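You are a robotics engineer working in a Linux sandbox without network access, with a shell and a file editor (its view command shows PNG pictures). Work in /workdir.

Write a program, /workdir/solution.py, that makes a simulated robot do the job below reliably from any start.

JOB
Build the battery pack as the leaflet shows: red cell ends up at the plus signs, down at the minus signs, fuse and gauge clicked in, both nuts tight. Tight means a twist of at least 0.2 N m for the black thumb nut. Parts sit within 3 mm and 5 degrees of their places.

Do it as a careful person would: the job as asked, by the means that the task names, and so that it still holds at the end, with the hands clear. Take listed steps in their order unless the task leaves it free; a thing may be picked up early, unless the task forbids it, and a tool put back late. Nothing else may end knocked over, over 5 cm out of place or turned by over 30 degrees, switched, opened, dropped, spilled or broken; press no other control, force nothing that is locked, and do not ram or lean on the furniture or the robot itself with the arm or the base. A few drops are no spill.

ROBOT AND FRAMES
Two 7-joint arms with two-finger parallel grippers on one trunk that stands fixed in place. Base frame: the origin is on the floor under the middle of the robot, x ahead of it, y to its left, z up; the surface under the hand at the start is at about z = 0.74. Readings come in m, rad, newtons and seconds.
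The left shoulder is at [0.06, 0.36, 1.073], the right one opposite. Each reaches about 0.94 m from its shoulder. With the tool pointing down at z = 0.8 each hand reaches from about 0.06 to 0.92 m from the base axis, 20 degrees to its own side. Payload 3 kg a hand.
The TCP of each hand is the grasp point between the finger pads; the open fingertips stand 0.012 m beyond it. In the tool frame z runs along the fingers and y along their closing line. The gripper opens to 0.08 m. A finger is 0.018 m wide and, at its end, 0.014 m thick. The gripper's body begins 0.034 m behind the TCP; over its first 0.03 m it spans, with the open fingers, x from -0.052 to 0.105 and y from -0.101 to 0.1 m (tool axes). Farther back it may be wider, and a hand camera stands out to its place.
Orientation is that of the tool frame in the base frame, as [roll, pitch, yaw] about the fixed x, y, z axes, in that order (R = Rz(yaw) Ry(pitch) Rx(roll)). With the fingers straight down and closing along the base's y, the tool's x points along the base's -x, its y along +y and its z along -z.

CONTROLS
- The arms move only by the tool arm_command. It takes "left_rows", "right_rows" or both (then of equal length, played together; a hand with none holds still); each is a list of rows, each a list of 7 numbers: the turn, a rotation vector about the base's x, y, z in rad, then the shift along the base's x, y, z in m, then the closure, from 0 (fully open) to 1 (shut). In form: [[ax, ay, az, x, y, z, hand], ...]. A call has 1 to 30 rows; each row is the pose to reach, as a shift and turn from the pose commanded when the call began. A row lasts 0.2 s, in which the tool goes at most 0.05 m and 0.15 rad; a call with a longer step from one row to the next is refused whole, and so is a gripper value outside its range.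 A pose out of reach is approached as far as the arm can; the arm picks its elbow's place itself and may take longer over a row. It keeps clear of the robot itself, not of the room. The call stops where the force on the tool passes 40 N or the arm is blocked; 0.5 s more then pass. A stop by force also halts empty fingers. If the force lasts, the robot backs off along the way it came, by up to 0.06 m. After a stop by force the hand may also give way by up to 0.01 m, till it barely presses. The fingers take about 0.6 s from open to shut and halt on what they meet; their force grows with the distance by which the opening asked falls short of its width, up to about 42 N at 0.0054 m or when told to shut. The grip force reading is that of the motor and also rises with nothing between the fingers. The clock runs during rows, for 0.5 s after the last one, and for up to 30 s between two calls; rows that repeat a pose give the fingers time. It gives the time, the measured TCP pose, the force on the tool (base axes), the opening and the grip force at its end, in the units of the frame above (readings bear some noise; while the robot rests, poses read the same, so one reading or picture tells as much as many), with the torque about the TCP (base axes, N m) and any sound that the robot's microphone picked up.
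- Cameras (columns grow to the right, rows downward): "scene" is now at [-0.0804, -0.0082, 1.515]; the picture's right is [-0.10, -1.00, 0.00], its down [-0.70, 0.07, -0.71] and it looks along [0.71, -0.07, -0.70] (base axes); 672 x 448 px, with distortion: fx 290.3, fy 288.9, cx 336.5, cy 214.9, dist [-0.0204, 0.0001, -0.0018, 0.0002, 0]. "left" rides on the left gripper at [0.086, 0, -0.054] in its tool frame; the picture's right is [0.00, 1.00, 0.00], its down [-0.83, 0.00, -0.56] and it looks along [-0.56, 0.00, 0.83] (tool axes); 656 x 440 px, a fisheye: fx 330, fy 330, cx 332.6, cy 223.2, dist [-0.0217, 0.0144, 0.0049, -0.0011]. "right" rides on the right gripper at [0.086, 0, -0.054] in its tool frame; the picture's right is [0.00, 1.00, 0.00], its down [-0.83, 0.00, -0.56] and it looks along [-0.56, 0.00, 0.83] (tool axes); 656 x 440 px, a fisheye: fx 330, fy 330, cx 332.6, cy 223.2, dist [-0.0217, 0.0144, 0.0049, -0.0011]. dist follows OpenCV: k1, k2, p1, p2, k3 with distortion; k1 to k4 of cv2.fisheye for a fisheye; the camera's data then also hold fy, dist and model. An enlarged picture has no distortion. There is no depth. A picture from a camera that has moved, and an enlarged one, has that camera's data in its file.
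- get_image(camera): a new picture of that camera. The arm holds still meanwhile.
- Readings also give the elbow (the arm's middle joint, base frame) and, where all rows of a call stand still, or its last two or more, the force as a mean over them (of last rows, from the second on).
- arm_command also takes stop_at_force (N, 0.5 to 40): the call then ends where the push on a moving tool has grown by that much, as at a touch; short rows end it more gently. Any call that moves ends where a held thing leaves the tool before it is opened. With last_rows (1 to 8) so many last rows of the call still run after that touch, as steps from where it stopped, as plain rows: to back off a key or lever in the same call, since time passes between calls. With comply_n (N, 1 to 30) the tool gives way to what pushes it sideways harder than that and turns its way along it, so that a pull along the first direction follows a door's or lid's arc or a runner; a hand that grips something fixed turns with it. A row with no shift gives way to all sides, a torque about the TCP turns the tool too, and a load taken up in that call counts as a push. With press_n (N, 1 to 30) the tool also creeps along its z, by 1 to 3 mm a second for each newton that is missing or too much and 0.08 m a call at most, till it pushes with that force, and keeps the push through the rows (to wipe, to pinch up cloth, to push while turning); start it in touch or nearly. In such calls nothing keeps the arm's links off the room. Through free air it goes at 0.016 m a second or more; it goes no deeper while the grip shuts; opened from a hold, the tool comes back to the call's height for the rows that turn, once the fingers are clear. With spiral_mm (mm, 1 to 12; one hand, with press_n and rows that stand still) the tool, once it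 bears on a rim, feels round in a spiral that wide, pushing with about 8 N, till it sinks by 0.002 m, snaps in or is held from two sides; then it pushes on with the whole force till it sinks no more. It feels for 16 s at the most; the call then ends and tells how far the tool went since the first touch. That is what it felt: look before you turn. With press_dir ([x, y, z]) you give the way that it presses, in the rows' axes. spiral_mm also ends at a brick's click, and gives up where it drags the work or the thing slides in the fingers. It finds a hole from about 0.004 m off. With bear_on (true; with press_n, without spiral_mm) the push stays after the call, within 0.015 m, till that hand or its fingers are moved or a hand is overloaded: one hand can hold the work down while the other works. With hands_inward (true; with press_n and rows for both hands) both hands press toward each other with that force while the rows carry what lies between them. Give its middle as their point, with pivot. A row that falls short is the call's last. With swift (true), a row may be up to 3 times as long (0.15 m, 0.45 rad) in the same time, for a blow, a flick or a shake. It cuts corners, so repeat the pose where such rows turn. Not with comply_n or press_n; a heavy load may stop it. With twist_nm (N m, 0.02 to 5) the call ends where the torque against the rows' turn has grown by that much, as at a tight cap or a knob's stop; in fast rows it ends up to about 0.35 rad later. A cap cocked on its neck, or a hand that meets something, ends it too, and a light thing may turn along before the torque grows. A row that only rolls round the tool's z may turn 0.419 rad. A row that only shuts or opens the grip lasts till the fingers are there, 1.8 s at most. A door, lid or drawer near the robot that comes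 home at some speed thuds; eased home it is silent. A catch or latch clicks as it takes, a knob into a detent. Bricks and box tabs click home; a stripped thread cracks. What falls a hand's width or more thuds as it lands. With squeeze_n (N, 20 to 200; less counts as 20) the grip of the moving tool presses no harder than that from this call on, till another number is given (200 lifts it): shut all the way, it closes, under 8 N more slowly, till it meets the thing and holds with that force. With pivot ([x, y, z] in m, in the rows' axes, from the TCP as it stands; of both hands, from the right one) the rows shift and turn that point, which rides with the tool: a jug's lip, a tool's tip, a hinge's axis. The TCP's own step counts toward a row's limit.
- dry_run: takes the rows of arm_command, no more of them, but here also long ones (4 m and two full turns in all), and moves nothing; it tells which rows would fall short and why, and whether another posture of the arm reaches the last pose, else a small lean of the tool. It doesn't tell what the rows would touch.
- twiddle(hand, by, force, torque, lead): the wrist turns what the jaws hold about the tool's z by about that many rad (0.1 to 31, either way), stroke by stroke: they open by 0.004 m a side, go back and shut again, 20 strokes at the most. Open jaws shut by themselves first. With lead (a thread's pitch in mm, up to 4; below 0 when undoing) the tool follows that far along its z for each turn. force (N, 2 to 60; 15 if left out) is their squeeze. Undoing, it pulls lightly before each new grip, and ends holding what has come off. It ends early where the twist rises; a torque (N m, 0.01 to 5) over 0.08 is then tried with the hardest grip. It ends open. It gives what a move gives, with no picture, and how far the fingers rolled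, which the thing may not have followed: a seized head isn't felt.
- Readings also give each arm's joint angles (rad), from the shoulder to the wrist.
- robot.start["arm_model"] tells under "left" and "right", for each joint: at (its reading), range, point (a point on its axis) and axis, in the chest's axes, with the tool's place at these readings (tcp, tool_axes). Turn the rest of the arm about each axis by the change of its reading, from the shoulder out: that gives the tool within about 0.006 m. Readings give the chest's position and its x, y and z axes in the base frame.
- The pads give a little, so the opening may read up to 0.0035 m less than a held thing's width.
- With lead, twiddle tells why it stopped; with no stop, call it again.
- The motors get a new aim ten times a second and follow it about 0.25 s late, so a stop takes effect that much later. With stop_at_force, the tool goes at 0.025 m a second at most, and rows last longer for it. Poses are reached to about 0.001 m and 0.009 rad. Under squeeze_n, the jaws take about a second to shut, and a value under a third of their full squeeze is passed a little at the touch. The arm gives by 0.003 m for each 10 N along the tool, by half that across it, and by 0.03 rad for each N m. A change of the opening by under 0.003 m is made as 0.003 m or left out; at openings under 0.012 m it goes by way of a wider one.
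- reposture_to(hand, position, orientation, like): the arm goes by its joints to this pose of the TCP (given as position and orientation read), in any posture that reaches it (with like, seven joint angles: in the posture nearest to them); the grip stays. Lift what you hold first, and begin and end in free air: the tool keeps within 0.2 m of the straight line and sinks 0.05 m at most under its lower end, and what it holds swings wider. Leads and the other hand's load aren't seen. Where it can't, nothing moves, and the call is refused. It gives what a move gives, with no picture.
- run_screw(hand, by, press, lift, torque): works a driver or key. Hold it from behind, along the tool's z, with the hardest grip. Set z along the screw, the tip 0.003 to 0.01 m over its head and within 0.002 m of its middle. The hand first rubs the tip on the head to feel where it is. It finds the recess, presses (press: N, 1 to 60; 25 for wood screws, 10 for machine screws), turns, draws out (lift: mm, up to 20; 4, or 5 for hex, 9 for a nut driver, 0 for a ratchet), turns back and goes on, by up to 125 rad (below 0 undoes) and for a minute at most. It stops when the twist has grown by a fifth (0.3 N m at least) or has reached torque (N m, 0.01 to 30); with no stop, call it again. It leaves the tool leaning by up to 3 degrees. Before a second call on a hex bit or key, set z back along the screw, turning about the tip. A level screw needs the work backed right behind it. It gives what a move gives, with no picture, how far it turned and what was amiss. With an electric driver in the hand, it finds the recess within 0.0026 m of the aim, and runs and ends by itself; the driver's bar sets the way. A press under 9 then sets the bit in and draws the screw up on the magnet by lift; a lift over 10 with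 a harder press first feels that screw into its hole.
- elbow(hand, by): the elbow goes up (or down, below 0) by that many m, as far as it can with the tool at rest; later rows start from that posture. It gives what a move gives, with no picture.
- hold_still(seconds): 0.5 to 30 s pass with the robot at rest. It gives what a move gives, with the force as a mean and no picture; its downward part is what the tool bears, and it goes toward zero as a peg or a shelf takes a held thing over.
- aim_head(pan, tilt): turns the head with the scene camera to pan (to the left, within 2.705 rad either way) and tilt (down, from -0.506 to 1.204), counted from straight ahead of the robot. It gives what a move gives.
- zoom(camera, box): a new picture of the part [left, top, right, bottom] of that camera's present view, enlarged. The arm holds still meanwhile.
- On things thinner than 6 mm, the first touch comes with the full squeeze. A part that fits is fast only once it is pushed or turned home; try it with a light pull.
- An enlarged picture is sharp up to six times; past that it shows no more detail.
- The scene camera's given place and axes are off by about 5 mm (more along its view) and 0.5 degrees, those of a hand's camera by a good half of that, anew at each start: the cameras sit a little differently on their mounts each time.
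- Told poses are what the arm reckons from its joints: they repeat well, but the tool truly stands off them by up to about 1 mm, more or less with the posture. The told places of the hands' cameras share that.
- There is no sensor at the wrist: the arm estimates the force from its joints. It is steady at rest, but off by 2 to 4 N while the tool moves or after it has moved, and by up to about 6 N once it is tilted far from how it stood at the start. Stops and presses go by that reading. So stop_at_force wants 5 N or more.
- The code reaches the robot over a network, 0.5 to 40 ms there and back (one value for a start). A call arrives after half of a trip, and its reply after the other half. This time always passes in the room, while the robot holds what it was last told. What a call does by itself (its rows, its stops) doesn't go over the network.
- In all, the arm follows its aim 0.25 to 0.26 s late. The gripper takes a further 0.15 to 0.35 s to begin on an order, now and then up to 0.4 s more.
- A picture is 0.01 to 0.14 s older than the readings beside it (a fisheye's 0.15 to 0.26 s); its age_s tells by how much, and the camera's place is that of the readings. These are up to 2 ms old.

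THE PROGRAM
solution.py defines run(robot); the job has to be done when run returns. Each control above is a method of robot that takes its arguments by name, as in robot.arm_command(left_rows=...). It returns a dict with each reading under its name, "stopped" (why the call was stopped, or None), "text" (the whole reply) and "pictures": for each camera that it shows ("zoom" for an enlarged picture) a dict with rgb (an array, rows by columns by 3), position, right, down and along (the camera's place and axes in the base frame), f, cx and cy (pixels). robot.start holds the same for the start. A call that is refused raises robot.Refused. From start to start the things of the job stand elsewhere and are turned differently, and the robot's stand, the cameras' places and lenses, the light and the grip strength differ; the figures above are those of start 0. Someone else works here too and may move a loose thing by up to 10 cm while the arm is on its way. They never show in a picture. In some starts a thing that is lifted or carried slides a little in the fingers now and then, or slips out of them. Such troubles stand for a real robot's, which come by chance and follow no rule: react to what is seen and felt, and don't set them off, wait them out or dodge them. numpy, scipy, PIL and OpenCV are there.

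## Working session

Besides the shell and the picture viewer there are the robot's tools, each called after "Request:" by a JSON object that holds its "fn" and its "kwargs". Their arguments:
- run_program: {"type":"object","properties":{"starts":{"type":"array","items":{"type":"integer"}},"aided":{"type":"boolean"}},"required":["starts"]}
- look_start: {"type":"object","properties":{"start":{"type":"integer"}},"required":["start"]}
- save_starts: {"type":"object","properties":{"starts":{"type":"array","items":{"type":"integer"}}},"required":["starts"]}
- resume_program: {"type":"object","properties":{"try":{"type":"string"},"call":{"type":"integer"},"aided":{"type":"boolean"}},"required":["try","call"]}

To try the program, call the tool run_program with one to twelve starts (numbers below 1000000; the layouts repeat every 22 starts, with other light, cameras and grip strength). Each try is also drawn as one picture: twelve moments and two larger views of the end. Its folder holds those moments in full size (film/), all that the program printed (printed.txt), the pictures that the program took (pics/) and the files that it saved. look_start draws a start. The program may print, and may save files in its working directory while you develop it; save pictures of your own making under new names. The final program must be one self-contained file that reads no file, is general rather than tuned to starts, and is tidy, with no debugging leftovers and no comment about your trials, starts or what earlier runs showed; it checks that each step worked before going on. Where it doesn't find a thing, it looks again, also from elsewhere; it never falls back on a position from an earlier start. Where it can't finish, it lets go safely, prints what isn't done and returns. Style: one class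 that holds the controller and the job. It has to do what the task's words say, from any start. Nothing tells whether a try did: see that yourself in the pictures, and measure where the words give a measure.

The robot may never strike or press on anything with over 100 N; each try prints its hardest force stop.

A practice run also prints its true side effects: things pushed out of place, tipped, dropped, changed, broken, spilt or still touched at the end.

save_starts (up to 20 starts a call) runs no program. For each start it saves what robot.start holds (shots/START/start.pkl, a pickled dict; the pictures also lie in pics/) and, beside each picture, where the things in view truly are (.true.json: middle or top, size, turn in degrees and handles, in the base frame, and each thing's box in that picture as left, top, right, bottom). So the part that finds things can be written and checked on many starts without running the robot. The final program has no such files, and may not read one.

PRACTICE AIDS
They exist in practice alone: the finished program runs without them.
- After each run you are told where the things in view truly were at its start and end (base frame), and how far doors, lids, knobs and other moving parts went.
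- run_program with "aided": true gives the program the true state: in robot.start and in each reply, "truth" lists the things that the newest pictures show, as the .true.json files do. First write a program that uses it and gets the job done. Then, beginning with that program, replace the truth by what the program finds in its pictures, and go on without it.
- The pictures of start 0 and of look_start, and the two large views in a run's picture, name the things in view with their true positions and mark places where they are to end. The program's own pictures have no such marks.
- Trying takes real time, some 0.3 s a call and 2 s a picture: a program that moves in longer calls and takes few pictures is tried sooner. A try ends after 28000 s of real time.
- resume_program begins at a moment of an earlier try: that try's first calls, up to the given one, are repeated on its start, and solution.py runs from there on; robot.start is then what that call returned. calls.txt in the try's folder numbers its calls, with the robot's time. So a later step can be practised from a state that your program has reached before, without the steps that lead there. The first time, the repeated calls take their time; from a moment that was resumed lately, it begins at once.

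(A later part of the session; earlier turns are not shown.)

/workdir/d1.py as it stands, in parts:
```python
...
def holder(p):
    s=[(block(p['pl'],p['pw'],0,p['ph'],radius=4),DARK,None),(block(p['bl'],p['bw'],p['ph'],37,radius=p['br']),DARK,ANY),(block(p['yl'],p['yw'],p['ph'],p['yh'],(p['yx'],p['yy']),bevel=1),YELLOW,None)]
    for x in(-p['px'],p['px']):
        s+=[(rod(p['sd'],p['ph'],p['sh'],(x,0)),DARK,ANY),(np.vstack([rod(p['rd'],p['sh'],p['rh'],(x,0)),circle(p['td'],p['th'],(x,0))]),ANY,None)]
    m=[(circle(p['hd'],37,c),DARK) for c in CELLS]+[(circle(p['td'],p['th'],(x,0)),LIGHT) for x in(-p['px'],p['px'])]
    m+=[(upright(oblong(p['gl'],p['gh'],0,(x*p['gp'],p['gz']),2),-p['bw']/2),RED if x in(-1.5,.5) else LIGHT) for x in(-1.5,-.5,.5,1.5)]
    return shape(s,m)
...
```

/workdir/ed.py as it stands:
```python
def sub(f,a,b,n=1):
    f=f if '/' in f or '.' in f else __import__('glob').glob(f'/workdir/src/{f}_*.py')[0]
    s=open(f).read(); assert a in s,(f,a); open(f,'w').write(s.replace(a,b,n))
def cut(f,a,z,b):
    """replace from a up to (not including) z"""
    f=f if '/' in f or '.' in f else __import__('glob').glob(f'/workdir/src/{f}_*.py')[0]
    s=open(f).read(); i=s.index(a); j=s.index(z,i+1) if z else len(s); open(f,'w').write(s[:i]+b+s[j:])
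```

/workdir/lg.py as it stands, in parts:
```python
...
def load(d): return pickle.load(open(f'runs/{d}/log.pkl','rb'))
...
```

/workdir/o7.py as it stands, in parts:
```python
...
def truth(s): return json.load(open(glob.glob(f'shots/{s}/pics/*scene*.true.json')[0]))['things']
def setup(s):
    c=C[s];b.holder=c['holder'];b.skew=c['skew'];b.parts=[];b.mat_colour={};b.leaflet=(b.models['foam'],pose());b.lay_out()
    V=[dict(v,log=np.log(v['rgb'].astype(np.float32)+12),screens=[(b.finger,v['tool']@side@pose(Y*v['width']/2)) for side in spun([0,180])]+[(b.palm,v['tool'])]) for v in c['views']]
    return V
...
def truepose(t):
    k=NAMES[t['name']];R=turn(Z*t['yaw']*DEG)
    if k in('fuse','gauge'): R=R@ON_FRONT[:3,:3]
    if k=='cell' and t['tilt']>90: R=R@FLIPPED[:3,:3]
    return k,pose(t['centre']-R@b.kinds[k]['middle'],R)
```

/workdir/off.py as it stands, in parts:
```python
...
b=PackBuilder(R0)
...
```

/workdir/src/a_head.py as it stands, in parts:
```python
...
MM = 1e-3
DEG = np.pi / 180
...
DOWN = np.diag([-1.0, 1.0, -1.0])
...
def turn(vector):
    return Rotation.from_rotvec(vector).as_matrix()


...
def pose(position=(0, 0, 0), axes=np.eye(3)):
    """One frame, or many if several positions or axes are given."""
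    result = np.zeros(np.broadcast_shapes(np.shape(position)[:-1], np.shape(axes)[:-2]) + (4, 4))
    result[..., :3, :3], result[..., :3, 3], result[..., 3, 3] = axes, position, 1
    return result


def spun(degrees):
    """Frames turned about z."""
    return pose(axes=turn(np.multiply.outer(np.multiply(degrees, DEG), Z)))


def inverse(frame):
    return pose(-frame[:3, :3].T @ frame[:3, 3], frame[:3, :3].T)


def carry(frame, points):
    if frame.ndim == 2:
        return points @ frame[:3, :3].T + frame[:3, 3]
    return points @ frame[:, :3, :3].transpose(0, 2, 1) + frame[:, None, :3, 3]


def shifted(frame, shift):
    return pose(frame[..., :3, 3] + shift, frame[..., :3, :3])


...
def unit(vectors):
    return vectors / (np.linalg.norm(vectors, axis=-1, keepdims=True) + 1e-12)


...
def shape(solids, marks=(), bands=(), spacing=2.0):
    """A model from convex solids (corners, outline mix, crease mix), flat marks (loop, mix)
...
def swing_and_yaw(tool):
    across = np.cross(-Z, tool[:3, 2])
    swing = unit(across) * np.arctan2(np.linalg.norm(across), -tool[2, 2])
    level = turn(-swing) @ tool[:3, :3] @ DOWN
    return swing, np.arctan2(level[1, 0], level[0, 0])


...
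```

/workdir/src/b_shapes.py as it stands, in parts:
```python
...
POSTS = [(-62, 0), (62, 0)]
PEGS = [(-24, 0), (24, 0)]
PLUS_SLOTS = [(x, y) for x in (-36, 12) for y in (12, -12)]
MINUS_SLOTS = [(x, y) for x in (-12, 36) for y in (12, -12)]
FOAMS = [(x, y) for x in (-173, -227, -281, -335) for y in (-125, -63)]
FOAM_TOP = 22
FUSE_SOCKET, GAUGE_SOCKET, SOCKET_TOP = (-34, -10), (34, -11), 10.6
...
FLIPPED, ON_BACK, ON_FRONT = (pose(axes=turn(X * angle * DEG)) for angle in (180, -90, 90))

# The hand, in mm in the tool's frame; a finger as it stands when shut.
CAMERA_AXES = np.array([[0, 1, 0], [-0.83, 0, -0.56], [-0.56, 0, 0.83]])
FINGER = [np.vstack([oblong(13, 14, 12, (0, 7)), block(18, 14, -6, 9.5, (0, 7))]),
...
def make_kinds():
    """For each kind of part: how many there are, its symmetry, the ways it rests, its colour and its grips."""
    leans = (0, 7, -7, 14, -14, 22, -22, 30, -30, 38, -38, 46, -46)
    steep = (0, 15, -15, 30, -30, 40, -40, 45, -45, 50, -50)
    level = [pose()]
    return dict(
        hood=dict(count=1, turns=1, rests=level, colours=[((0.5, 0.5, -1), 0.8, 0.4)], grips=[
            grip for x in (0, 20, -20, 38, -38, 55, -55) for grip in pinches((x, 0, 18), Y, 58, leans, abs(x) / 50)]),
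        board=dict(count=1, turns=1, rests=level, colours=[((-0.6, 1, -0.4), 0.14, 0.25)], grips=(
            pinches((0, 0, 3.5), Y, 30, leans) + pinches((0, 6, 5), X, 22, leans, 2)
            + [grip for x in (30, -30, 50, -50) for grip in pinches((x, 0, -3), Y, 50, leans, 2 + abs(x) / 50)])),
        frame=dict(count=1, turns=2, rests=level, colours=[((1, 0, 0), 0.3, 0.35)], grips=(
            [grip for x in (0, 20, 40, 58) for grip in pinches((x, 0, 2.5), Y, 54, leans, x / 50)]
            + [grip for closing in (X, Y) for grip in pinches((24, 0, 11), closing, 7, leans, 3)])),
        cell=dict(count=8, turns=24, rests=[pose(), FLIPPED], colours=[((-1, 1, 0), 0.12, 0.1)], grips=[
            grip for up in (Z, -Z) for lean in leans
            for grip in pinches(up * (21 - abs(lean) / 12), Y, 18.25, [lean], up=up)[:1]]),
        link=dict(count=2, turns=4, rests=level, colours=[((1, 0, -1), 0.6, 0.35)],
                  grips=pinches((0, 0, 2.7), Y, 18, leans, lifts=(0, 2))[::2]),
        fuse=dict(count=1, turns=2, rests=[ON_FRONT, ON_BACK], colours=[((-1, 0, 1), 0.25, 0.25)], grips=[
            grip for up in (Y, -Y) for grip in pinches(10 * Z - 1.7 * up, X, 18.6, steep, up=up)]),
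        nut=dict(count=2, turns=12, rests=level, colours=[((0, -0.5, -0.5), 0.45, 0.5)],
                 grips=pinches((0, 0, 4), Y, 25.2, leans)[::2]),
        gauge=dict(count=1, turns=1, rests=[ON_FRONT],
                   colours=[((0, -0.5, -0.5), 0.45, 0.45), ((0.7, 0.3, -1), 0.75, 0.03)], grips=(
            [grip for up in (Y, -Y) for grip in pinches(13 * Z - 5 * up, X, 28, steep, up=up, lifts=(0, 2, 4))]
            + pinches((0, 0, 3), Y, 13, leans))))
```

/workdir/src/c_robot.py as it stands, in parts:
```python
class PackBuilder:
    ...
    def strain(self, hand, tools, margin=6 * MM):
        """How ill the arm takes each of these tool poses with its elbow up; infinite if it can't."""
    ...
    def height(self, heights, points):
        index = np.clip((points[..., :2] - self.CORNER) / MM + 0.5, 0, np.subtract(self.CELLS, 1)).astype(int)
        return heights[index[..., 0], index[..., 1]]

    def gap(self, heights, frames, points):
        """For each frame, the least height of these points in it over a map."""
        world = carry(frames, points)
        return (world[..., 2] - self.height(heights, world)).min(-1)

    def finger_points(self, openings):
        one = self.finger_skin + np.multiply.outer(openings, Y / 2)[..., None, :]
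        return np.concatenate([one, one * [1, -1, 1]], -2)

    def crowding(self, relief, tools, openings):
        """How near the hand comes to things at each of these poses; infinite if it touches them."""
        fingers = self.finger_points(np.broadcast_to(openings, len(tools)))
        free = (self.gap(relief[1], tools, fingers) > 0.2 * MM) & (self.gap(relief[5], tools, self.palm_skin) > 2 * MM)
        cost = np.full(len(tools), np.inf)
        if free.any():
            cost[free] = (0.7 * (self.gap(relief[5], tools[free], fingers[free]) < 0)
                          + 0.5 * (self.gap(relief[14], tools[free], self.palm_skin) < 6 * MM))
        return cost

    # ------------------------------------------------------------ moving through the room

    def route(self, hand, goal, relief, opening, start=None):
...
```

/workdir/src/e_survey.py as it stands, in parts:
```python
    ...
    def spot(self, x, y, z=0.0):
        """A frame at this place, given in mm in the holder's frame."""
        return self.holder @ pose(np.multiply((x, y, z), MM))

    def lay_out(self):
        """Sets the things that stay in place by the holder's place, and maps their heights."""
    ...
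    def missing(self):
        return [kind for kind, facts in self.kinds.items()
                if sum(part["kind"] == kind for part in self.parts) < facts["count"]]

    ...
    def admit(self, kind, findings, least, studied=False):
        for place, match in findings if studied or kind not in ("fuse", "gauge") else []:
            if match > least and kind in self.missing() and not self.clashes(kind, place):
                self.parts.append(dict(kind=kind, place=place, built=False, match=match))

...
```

```bash
cd /workdir; export OMP_NUM_THREADS=1; cat > src/f_plan.py <<'EOF'

    # ------------------------------------------------------------ planning hops

    def handling(self, kind, places, relief, rise=0.05):
        """What it costs to hold a part at each place, and the tool's pose there, by hand, place and grip."""
        facts = self.kinds[kind]
        tools = places[:, None, None] @ facts["spins"] @ facts["grips"][:, None]
        cost = np.full((2,) + tools.shape[:3], np.inf)
        down = tools[..., 2, 2] < -0.55
        for side, hand in enumerate(self.SIDES):
            cost[side][down] = np.maximum(self.strain(hand, tools[down]), self.strain(hand, shifted(tools[down], rise * Z)))
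        some = np.isfinite(cost).any(0)
        openings = np.broadcast_to(facts["widths"][:, None] + PLAY, some.shape)
        cost[:, some] += self.crowding(relief, tools[some], openings[some])
        place, grip = np.indices(tools.shape[:2])
        return cost.min(-1), tools[place, grip, cost.argmin(-1)]

    def stages(self, kind, relief):
        """Places on the mat, and in its empty foam blocks, where a part can be set down to be taken anew."""
        facts = self.kinds[kind]
        turns = self.holder @ spun(np.arange(0, 360 / facts["turns"], 30))
        level = np.uint8(abs(relief[0] - self.holder[2, 3]) < 1.5 * MM)
        spots = carry(self.holder, np.mgrid[-360:361:10, -170:121:10, 0:1].reshape(3, -1).T * MM)
        room = self.height(cv2.distanceTransform(level, cv2.DIST_L2, 5), spots) * MM
        score = np.minimum(room, facts["radius"] + 0.04) - 0.12 * np.linalg.norm(spots[:, :2] - (0.62, 0), axis=1)
        chosen = []
        for _ in range(8):
            chosen.append(spots[score.argmax()])
            score[np.linalg.norm(spots - chosen[-1], axis=1) < 0.06] = -1
        places = np.concatenate([
            pose(np.array(chosen)[:, None] - carry(rest, self.models[kind]["extent"])[:, 2].min() * Z,
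                 (turns @ rest)[:, :3, :3]).reshape(-1, 4, 4) for rest in facts.get("stands", facts["rests"])])
        places = places[(self.gap(relief[14], places, facts["skin"]) > -1.5 * MM)
                        & (self.height(self.floor, carry(places, facts["skin"])) > self.holder[2, 3] - 2 * MM).all(1)]
        nests = [pose(self.spot(*at, z)[:3, 3], turned[:3, :3]) @ rest for z, rest in facts.get("nests", ()) for at in FOAMS
                 if self.height(relief[14], self.spot(*at)[:3, 3]) < self.holder[2, 3] + 0.024 for turned in turns]
        return np.concatenate([places, np.reshape(nests, (-1, 4, 4))])

    def plan(self, part, goals, penalties=0.0, relief=None, aside=None):
        """The best next hop of a part on its way to one of the goals; None if there is no way.

        With aside, which tells the places that may be used, the hop ends on a stage in any case."""
        kind, facts = part["kind"], self.kinds[part["kind"]]
        relief = relief or self.relief([part])
        first, takes = self.handling(kind, part["place"][None], relief)
        first += facts["costs"] + part["failures"]
        if not np.isfinite(first.min()):
            return None
        ends, puts = self.handling(kind, goals, relief, 0.07)
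        ends += np.reshape(penalties, (-1, 1))
        if aside or (first + ends).min() > HOP:
            stages = self.stages(kind, relief)
            stages = stages[aside(stages)] if aside else stages
            stops, rests = self.handling(kind, stages, relief)
            onward = np.full((len(stages), 1), np.inf)
            for _ in range(3):
                ending = np.concatenate([ends, stops + onward], 1).min(1, keepdims=True)
                onward = HOP + (stops + facts["costs"] + ending).min((0, 2))[:, None]
            ends = np.concatenate([ends + (np.inf if aside else 0), stops + onward], 1)
            puts = np.concatenate([puts, rests], 1)
        total = first + ends
        side, place, grip = np.unravel_index(total.argmin(), total.shape)
        if not np.isfinite(total.min()):
            return None
        return dict(part=part, hand=list(self.SIDES)[side], choice=(side, 0, grip), width=facts["widths"][grip],
                    take=takes[side, 0, grip], put=puts[side, place, grip], cost=total.min(),
                    goal=goals[place] if place < len(goals) else None)
EOF
python - <<'EOF'
from ed import *
sub('b','''
# The hand, in mm''','''SEATS = dict(cell=38.5, frame=59, link=70.5, board=80, fuse=80 + SOCKET_TOP, gauge=80 + SOCKET_TOP, hood=73, nut=105)

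PLAY = 8 * MM    # by how much the jaws open wider than what they take
HOP = 3.0        # the cost of setting a part down on the way, against those of grips and postures

# The hand, in mm''')
sub('b','''cell=dict(count=8, turns=24, rests=[pose(), FLIPPED], colours''','''cell=dict(count=8, turns=24, rests=[pose(), FLIPPED], stands=level, nests=[(32.5, pose()), (32.5, FLIPPED)],
                  colours''')
sub('b','''gauge=dict(count=1, turns=1, rests=[ON_FRONT],''','''gauge=dict(count=1, turns=1, rests=[ON_FRONT], stands=[ON_FRONT, ON_BACK], nests=[(FOAM_TOP, pose())],''')
cut('c','    def crowding(','    # ----','''    def crowding(self, relief, tools, openings):
        """How near the hand comes to things at each of these poses; infinite if it touches them."""
        cost = np.zeros(len(tools))
        for chunk in np.array_split(np.arange(len(tools)), len(tools) // 500 + 1):
            for palm, reach, least, price in ((False, 1, 0.2, np.inf), (True, 5, 2, np.inf), (False, 5, 0, 0.7),
                                              (True, 14, 6, 0.5)):
                chunk = chunk[np.isfinite(cost[chunk])]
                points = self.palm_skin if palm else self.finger_points(openings[chunk])
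                cost[chunk[self.gap(relief[reach], tools[chunk], points) < least * MM]] += price
        return cost

''')
sub('e','self.parts.append(dict(kind=kind, place=place, built=False, match=match))','self.parts.append(dict(kind=kind, place=place, built=False, match=match,\n                                       failures=np.zeros((2, 1, len(self.kinds[kind]["grips"])))))')
EOF
cat > src/i_job.py <<'EOF'

    # ------------------------------------------------------------ the job

    def steps(self):
        """The leaflet's steps as (name, kind, places in the holder's frame, how the part stands there)."""
        centre = [(0, 0)]
        steps = [("cells with the red end up", "cell", PLUS_SLOTS, pose()),
                 ("cells with the red end down", "cell", MINUS_SLOTS, FLIPPED),
                 ("frame", "frame", centre, pose()), ("link plates", "link", PEGS, pose()),
                 ("board", "board", centre, pose()), ("fuse", "fuse", [FUSE_SOCKET], pose()),
                 ("gauge", "gauge", [GAUGE_SOCKET], pose()), ("hood", "hood", centre, pose()),
                 ("thumb nuts", "nut", POSTS, pose())]
        return [(name, kind, [self.spot(*at, SEATS[kind]) @ stand for at in places]) for name, kind, places, stand in steps]

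    def next_hop(self, kind, seats):
        """The best hop that brings a loose part of this kind nearer to one of the seats."""
        lifts = np.array(self.kinds[kind].get("lifts", [0])) * MM
        goals = np.array([shifted(seat, lift * Z) for seat in seats for lift in lifts])
        hops = []
        for part in self.parts:
            if part["kind"] == kind and not part["built"] and (kind != "cell" or part["place"][2, 2] * seats[0][2, 2] > -0.5):
                hop = self.plan(part, goals, np.tile(lifts - lifts[0], len(seats)) / 0.01)
                if hop:
                    hops.append(hop)
        return min(hops, key=lambda hop: hop["cost"], default=None)
EOF
python - <<'EOF'
from ed import *
sub('b','nests=[(32.5, pose()), (32.5, FLIPPED)],\n                  colours','nests=[(32.5, pose()), (32.5, FLIPPED)],\n                  lifts=(13, 16, 20), colours')
EOF
cat > q1.py <<'EOF'
__name__='x';exec(open('o7.py').read())
def world(s):
    setup(s);W=pickle.load(open(f'v/world{s}.pkl','rb'));b.leaflet=(b.models['leaflet'],W['leaflet']);b.lay_out()
    b.parts=[p for p in W['parts'] if p['kind']!='gauge']
    for t in truth(s):
        k,p=truepose(t)
        if k=='gauge' or (k=='cell' and all(np.linalg.norm(q['place'][:3,3]-p[:3,3])>.01 for q in b.parts)): b.parts.append(dict(kind=k,place=p,built=False))
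    if 'gauge' in b.missing(): b.parts+=[p for p in W['parts'] if p['kind']=='gauge']
    for p in b.parts: p['failures']=np.zeros((2,1,len(b.kinds[p['kind']]['grips'])))
def lean(t): return int(round(np.linalg.norm(swing_and_yaw(t)[0])/DEG))
for s in map(int,sys.argv[1:]):
    world(s);t=time.time();out=[]
    for name,kind,seats in b.steps():
        n=0
        while seats and n<12:
            n+=1;h=b.next_hop(kind,seats)
            if h is None: out.append(f'{kind}:NONE');h=dict(part=[p for p in b.parts if p['kind']==kind and not p['built']][0],goal=seats[0])
            else:
                out.append(f"{kind[:2]}{h['hand'][0].upper()}{lean(h['take'])}/{lean(h['put'])}{'' if h['goal'] is not None else '>'}({h['cost']:.1f})")
                g=inverse(h['part']['place'])@h['take'];h['part']['place']=h['put']@inverse(g)
            if h['goal'] is not None:
                i=np.argmin([np.linalg.norm(x[:3,3]-h['goal'][:3,3]) for x in seats]);h['part'].update(place=seats.pop(i),built=True)
    print(s,round(time.time()-t),'s',' '.join(out),flush=True)
EOF
(python q1.py 0 1 2 3 4 > /tmp/a.txt 2>&1 &  python q1.py 5 6 7 8 9 10 > /tmp/b.txt 2>&1; wait); cat /tmp/a.txt /tmp/b.txt
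```

```text
0 9 s ceR0/0(0.0) ceL7/7(0.0) ceL14/14(0.1) ceL7/7(0.5) ceL0/0(0.0) ceL7/7(0.0) ceL7/7(0.0) ceR14/14(0.8) frL14/14(0.1) liR14/14(1.2) link:NONE boR19/22(1.1) fuse:NONE gaR45/45>(5.0) gaL22/22(0.6) hoR7/7(0.8) nuR0/0(0.0) nuR14/14(0.1)
1 7 s ceR0/0(0.0) ceL7/7(0.0) ceL14/14(0.1) ceL7/7(0.5) ceL0/0(0.0) ceL7/7(0.0) ceL7/7(0.0) ceR14/14(0.8) frL14/14(0.1) liR0/0(0.1) link:NONE boR14/14(0.4) fuse:NONE gauge:NONE hoR14/14(0.1) nuR0/0(0.0) nuR14/14(0.1)
2 11 s ceL0/0(0.0) ceL0/0(0.0) ceR7/7(0.0) ceL7/7(0.0) ceL0/0(0.0) ceL0/0(0.0) ceL0/0(0.0) ceL7/7(0.0) frL24/22(5.1) liL0/0(0.0) liL0/0(0.0) boR0/0(0.0) fuse:NONE gaR45/45>(6.4) gaR7/7(0.3) hoR1/0(0.0) nuR0/0(0.0) nuR7/7(0.0)
3 11 s ceR0/0(0.0) ceL0/0(0.0) ceL7/7(0.0) ceR7/7(0.0) ceL0/0(0.0) ceR0/0(0.0) ceR7/7(0.0) ceL7/7(0.0) frL7/7(0.0) liL0/0(0.0) liL0/0(0.0) boR5/0(0.2) fuse:NONE gaR0/0>(7.5) gaL45/45>(4.5) gaL0/0(0.0) hoR0/0(0.0) nuR0/0(0.0) nuR0/0(0.0)
4 10 s ceR7/7(0.0) ceR22/22(0.3) ceR38/38(3.1) ceL30/30(3.3) ceR7/7(0.0) ceR14/14(0.1) ceR14/14(0.6) ceL0/0>(3.5) ceR7/7(0.5) frL22/22>(6.8) frR14/14(0.6) liR14/14(0.9) link:NONE boR19/22(0.5) fuse:NONE gaR45/45>(5.1) gaR7/7(0.0) hoR30/30>(5.0) hoR14/14(1.6) nuR7/7(0.0) nuR14/14(0.1)
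5 11 s ceR0/0(0.0) ceR14/14(0.1) ceL22/22(0.2) ceR30/30(0.8) ceR0/0(0.0) ceR0/0(0.0) ceR7/7(0.1) ceL22/22(0.8) frL14/14>(3.4) frR7/7(0.0) liR0/0(0.0) link:NONE boR6/0(0.1) fuse:NONE gaR0/0>(8.2) gaR45/45>(4.6) gaR7/7(0.3) hoR0/0(0.0) nuR0/0(0.0) nuR22/22(0.2)
6 11 s ceR0/0(0.0) ceR22/22(0.3) ceL22/22(0.3) ceR22/22(0.6) ceR0/0(0.0) ceR0/0(0.0) ceR7/7(0.1) ceR38/38(1.8) frL22/22(4.5) liR0/0(0.0) liR14/14(0.4) boR10/0(0.2) fuse:NONE gaR15/15>(7.8) gaR45/45>(4.6) gaR7/7(0.3) hoR0/0(0.0) nuR0/0(0.0) nuR7/7(0.0)
7 11 s ceR0/0(0.0) ceR0/0(0.0) ceR0/0(0.0) ceR7/7(0.0) ceL0/0(0.0) ceR0/0(0.0) ceR7/7(0.0) ceR7/7(0.0) frL7/7(0.0) liR7/7(0.1) liR0/0(0.5) boR0/0(2.0) fuse:NONE gaR45/45>(4.8) gaR7/7(0.3) hoR0/0(0.0) nuR0/0(0.0) nuR0/0(0.0)
8 11 s ceR0/0(0.0) ceL0/0(0.0) ceL7/7(0.0) ceR7/7(0.0) ceL0/0(0.0) ceR0/0(0.0) ceL0/0(0.0) ceL0/0(0.0) frL7/7(0.0) liL0/0(0.0) liL0/0(0.0) boR4/0(0.3) fuse:NONE gaR30/30>(9.5) gaR45/45>(4.7) gaR7/7(0.3) hoR0/0(0.0) nuR0/0(0.0) nuR22/22(1.1)
9 8 s ceR0/0(0.0) ceL0/0(0.0) ceL7/7(0.0) ceL7/7(0.0) ceL0/0(0.0) ceL0/0(0.0) ceL7/7(0.0) ceL7/7(0.0) frL7/7(0.1) liL0/0(0.0) liL14/14(0.6) boR0/0(0.0) fuse:NONE gauge:NONE hoR7/7(0.3) nuR0/0(0.0) nuR7/7(0.0)
10 11 s ceL0/0(0.0) ceL7/7(0.0) ceL7/7(0.0) ceL7/7(0.1) ceL0/0(0.0) ceL0/0(0.0) ceL7/7(0.0) ceL7/7(0.6) frL7/7(0.0) liL0/0(0.0) liR30/30(1.8) boL14/14(0.1) fuse:NONE gaR15/15>(8.9) gaL45/45>(4.6) gaL0/0(0.0) hoR14/14>(3.5) hoL7/7(0.0) nuR7/7(0.0) nuR22/22(0.2)
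```

```bash
cd /workdir; export OMP_NUM_THREADS=1; cat > q2.py <<'EOF'
s_=open('q1.py').read();exec(s_[:s_.index('for s in map')])
for s in range(11):
    world(s);out=[]
    for p in b.parts:
        k=p['kind']
        if k in('link','fuse','gauge','frame'):
            r=[]
            for rel in (b.relief([p]),b.relief(b.parts)):
                c,t=b.handling(k,p['place'][None],rel);c=c+b.kinds[k]['costs'];i=np.unravel_index(c.argmin(),c.shape)
                r.append(f'{c.min():.1f}@{lean(t[i])}' if np.isfinite(c.min()) else 'X')
            if r[0]=='X' or c.min()>1 or k=='fuse': out.append(f"{k}{(p['place'][:3,3]*1e3).round().astype(int)} {r}")
    print(s,*out)
world(0);seat=b.spot(*FUSE_SOCKET,SEATS['fuse']);rel=b.relief(b.parts,[(b.models['board'],b.spot(0,0,80))])
for l in (0,1,2,3,4,5):
    c,t=b.handling('fuse',shifted(seat,l*MM*Z)[None],rel);print(l,[(lean(x),round(float(y),1)) for x,y in zip(t[1,0],c[1,0]) if np.isfinite(y)])
EOF
python q2.py
```

```text
0 link[882 103 748] ['X', 'X'] fuse[ 708 -203  751] ['0.0@0', '0.0@0']
1 link[859 -21 748] ['X', 'X'] fuse[ 857 -128  751] ['X', 'X'] gauge[ 888 -268  754] ['X', '0.4@30']
2 frame[779 220 746] ['3.0@2', '3.0@2'] fuse[ 709 -199  751] ['X', 'X'] gauge[ 701 -400  750] ['1.2@0', '1.2@0']
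3 fuse[ 601 -290  751] ['X', 'X']
4 frame[884 157 749] ['3.9@30', '3.2@22'] link[ 907 -116  748] ['X', 'X'] fuse[ 818 -313  751] ['0.0@0', '0.0@0']
5 link[ 848 -160  748] ['1.3@7', '1.3@7'] fuse[ 735 -225  751] ['0.8@15', '0.8@15']
6 frame[846  69 747] ['3.4@22', '3.2@22'] fuse[ 704 -228  751] ['0.0@0', '0.0@0']
7 fuse[ 712 -369  750] ['0.2@15', '0.0@0']
8 fuse[ 648 -249  751] ['X', 'X']
9 fuse[ 689 -140  751] ['1.2@30', '1.2@30'] gauge[ 873 -248  751] ['X', 'X']
10 fuse[ 821 -120  751] ['1.0@15', '0.8@15'] gauge[ 740 -349  750] ['1.2@0', '1.2@0']
0 []
1 []
2 [(40, 1.1), (40, 1.1)]
3 [(40, 1.1), (40, 1.1)]
4 [(45, 1.2), (40, 1.1), (40, 1.0), (45, 1.2), (40, 1.1), (40, 1.0)]
5 [(50, 1.5), (45, 1.4), (45, 1.2), (40, 1.1), (40, 1.0), (50, 1.5), (45, 1.4), (45, 1.2), (40, 1.1), (40, 1.0)]
```

```bash
cd /workdir; export OMP_NUM_THREADS=1; cat > q3.py <<'EOF'
s_=open('q1.py').read();exec(s_[:s_.index('for s in map')])
for s,k,near in ((0,'link',(.882,.103)),(1,'link',(.859,-.021)),(4,'link',(.907,-.116)),(1,'fuse',(.857,-.128)),(2,'fuse',(.709,-.2)),(3,'fuse',(.6,-.29)),(8,'fuse',(.648,-.249)),(9,'gauge',(.873,-.248)),(1,'gauge',(.888,-.268))):
    world(s);p=min((p for p in b.parts if p['kind']==k),key=lambda p:np.linalg.norm(p['place'][:2,3]-near))
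    rel=b.relief([p]);E=carry(p['place'],b.models[k]['corners'][1] if k=='link' else b.models[k]['extent'])
    low=E[:,2].min()+(1.2 if k!='gauge' else 8)*MM
    yaw,pitch,roll=(g.ravel()*DEG for g in np.meshgrid(np.arange(0,360,10),np.arange(-48,49,4),(0,-8,8,-16,16) if k=='link' else (0,)))
    R=turn(np.outer(yaw,Z))@turn(np.outer(pitch,Y))@turn(np.outer(roll,X))@DOWN
    ay=unit(R[:,:,1]*[1,1,0]);pr=E@ay.T;w=np.ptp(pr,axis=0);c=E.mean(0)+ay*((pr.max(0)+pr.min(0))/2-ay@E.mean(0))[:,None]
    T=pose(c-R[:,:,2]*8*MM,R);F=b.finger_points(w+6*MM);T[:,2,3]+=low-carry(T,F)[...,2].min(1)
    print(s,k,'yaw',round(np.arctan2(p['place'][1,0],p['place'][0,0])/DEG))
    for margin,reach in((6,5),(2,1)):
        st=np.array([b.strain(h,T,margin*MM) for h in b.SIDES]);ok=np.isfinite(st).any(0)
        fg=b.gap(rel[1],T,F);pg=b.gap(rel[reach],T,b.palm_skin);good=ok&(fg>0)&(pg>0)
        i=np.argmax(np.where(ok&(fg>0),np.minimum(pg,.02)-.001*st.min(0),-9))
        print('   margin',margin,'reach ok',ok.sum(),'fingers',(ok&(fg>0)).sum(),'all',good.sum(),'best',np.array([yaw[i],pitch[i],roll[i]])/DEG,'palm gap',round(pg[i]*1e3),st[:,i],'yaws',np.unique((yaw[good]/DEG).round()%180))
EOF
python q3.py
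```

```text
0 link yaw 36
   margin 6 reach ok 499 fingers 499 all 130 best [170.  32.   0.] palm gap 23 [0.13  inf] yaws [  0.  10.  20.  30.  40.  50. 100. 110. 120. 130. 140. 150. 160. 170.]
   margin 2 reach ok 567 fingers 567 all 220 best [210.  28.  16.] palm gap 22 [0.06  inf] yaws [  0.  10.  20.  30.  40.  50.  90. 100. 110. 120. 130. 140. 150. 160. 170.]
1 link yaw 37
   margin 6 reach ok 481 fingers 372 all 0 best [  0. -24.  16.] palm gap -15 [ inf 0.47] yaws []
   margin 2 reach ok 581 fingers 459 all 7 best [ 30. -32.  16.] palm gap 7 [ inf 0.93] yaws [ 0. 10. 20. 30. 50.]
4 link yaw 67
   margin 6 reach ok 195 fingers 154 all 0 best [  0. -32.  16.] palm gap -34 [ inf 0.84] yaws []
   margin 2 reach ok 275 fingers 214 all 0 best [180.  28. -16.] palm gap -6 [ inf 1.76] yaws []
1 fuse yaw 28
   margin 6 reach ok 187 fingers 92 all 12 best [150.  24.   0.] palm gap 15 [ inf 0.14] yaws [ 60. 140. 150. 160. 170.]
   margin 2 reach ok 208 fingers 113 all 25 best [140.  24.   0.] palm gap 19 [ inf 0.84] yaws [ 60. 130. 140. 150. 160. 170.]
2 fuse yaw 51
   margin 6 reach ok 690 fingers 185 all 160 best [80.  0.  0.] palm gap 38 [inf  0.] yaws [  0.  10.  80.  90. 100. 170.]
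   margin 2 reach ok 706 fingers 193 all 169 best [80.  0.  0.] palm gap 38 [inf  0.] yaws [  0.  10.  70.  80.  90. 100. 170.]
3 fuse yaw 11
   margin 6 reach ok 755 fingers 504 all 372 best [50.  0.  0.] palm gap 38 [inf  0.] yaws [  0.  10.  20.  30.  40.  50.  60.  70.  80. 130. 140. 150. 160. 170.]
   margin 2 reach ok 767 fingers 512 all 381 best [50.  0.  0.] palm gap 38 [inf  0.] yaws [  0.  10.  20.  30.  40.  50.  60.  70.  80. 120. 130. 140. 150. 160. 170.]
8 fuse yaw 48
   margin 6 reach ok 754 fingers 140 all 105 best [100.   0.   0.] palm gap 17 [inf  0.] yaws [ 70.  80.  90. 100. 110.]
   margin 2 reach ok 761 fingers 142 all 107 best [110.  36.   0.] palm gap 17 [ inf 0.33] yaws [ 70.  80.  90. 100. 110.]
9 gauge yaw 170
   margin 6 reach ok 210 fingers 210 all 165 best [ 10. -16.   0.] palm gap 37 [inf  0.] yaws [  0.  10.  20.  30.  40.  50.  60.  70. 130. 140. 150. 160. 170.]
   margin 2 reach ok 232 fingers 232 all 185 best [ 10. -16.   0.] palm gap 37 [inf  0.] yaws [  0.  10.  20.  30.  40.  50.  60.  70. 120. 130. 140. 150. 160. 170.]
1 gauge yaw 102
   margin 6 reach ok 169 fingers 46 all 40 best [ 10. -12.   0.] palm gap 19 [ inf 0.81] yaws [  0.  10.  20. 160. 170.]
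   margin 2 reach ok 186 fingers 50 all 44 best [350. -16.   0.] palm gap 20 [ inf 0.17] yaws [  0.  10.  20. 150. 160. 170.]
```

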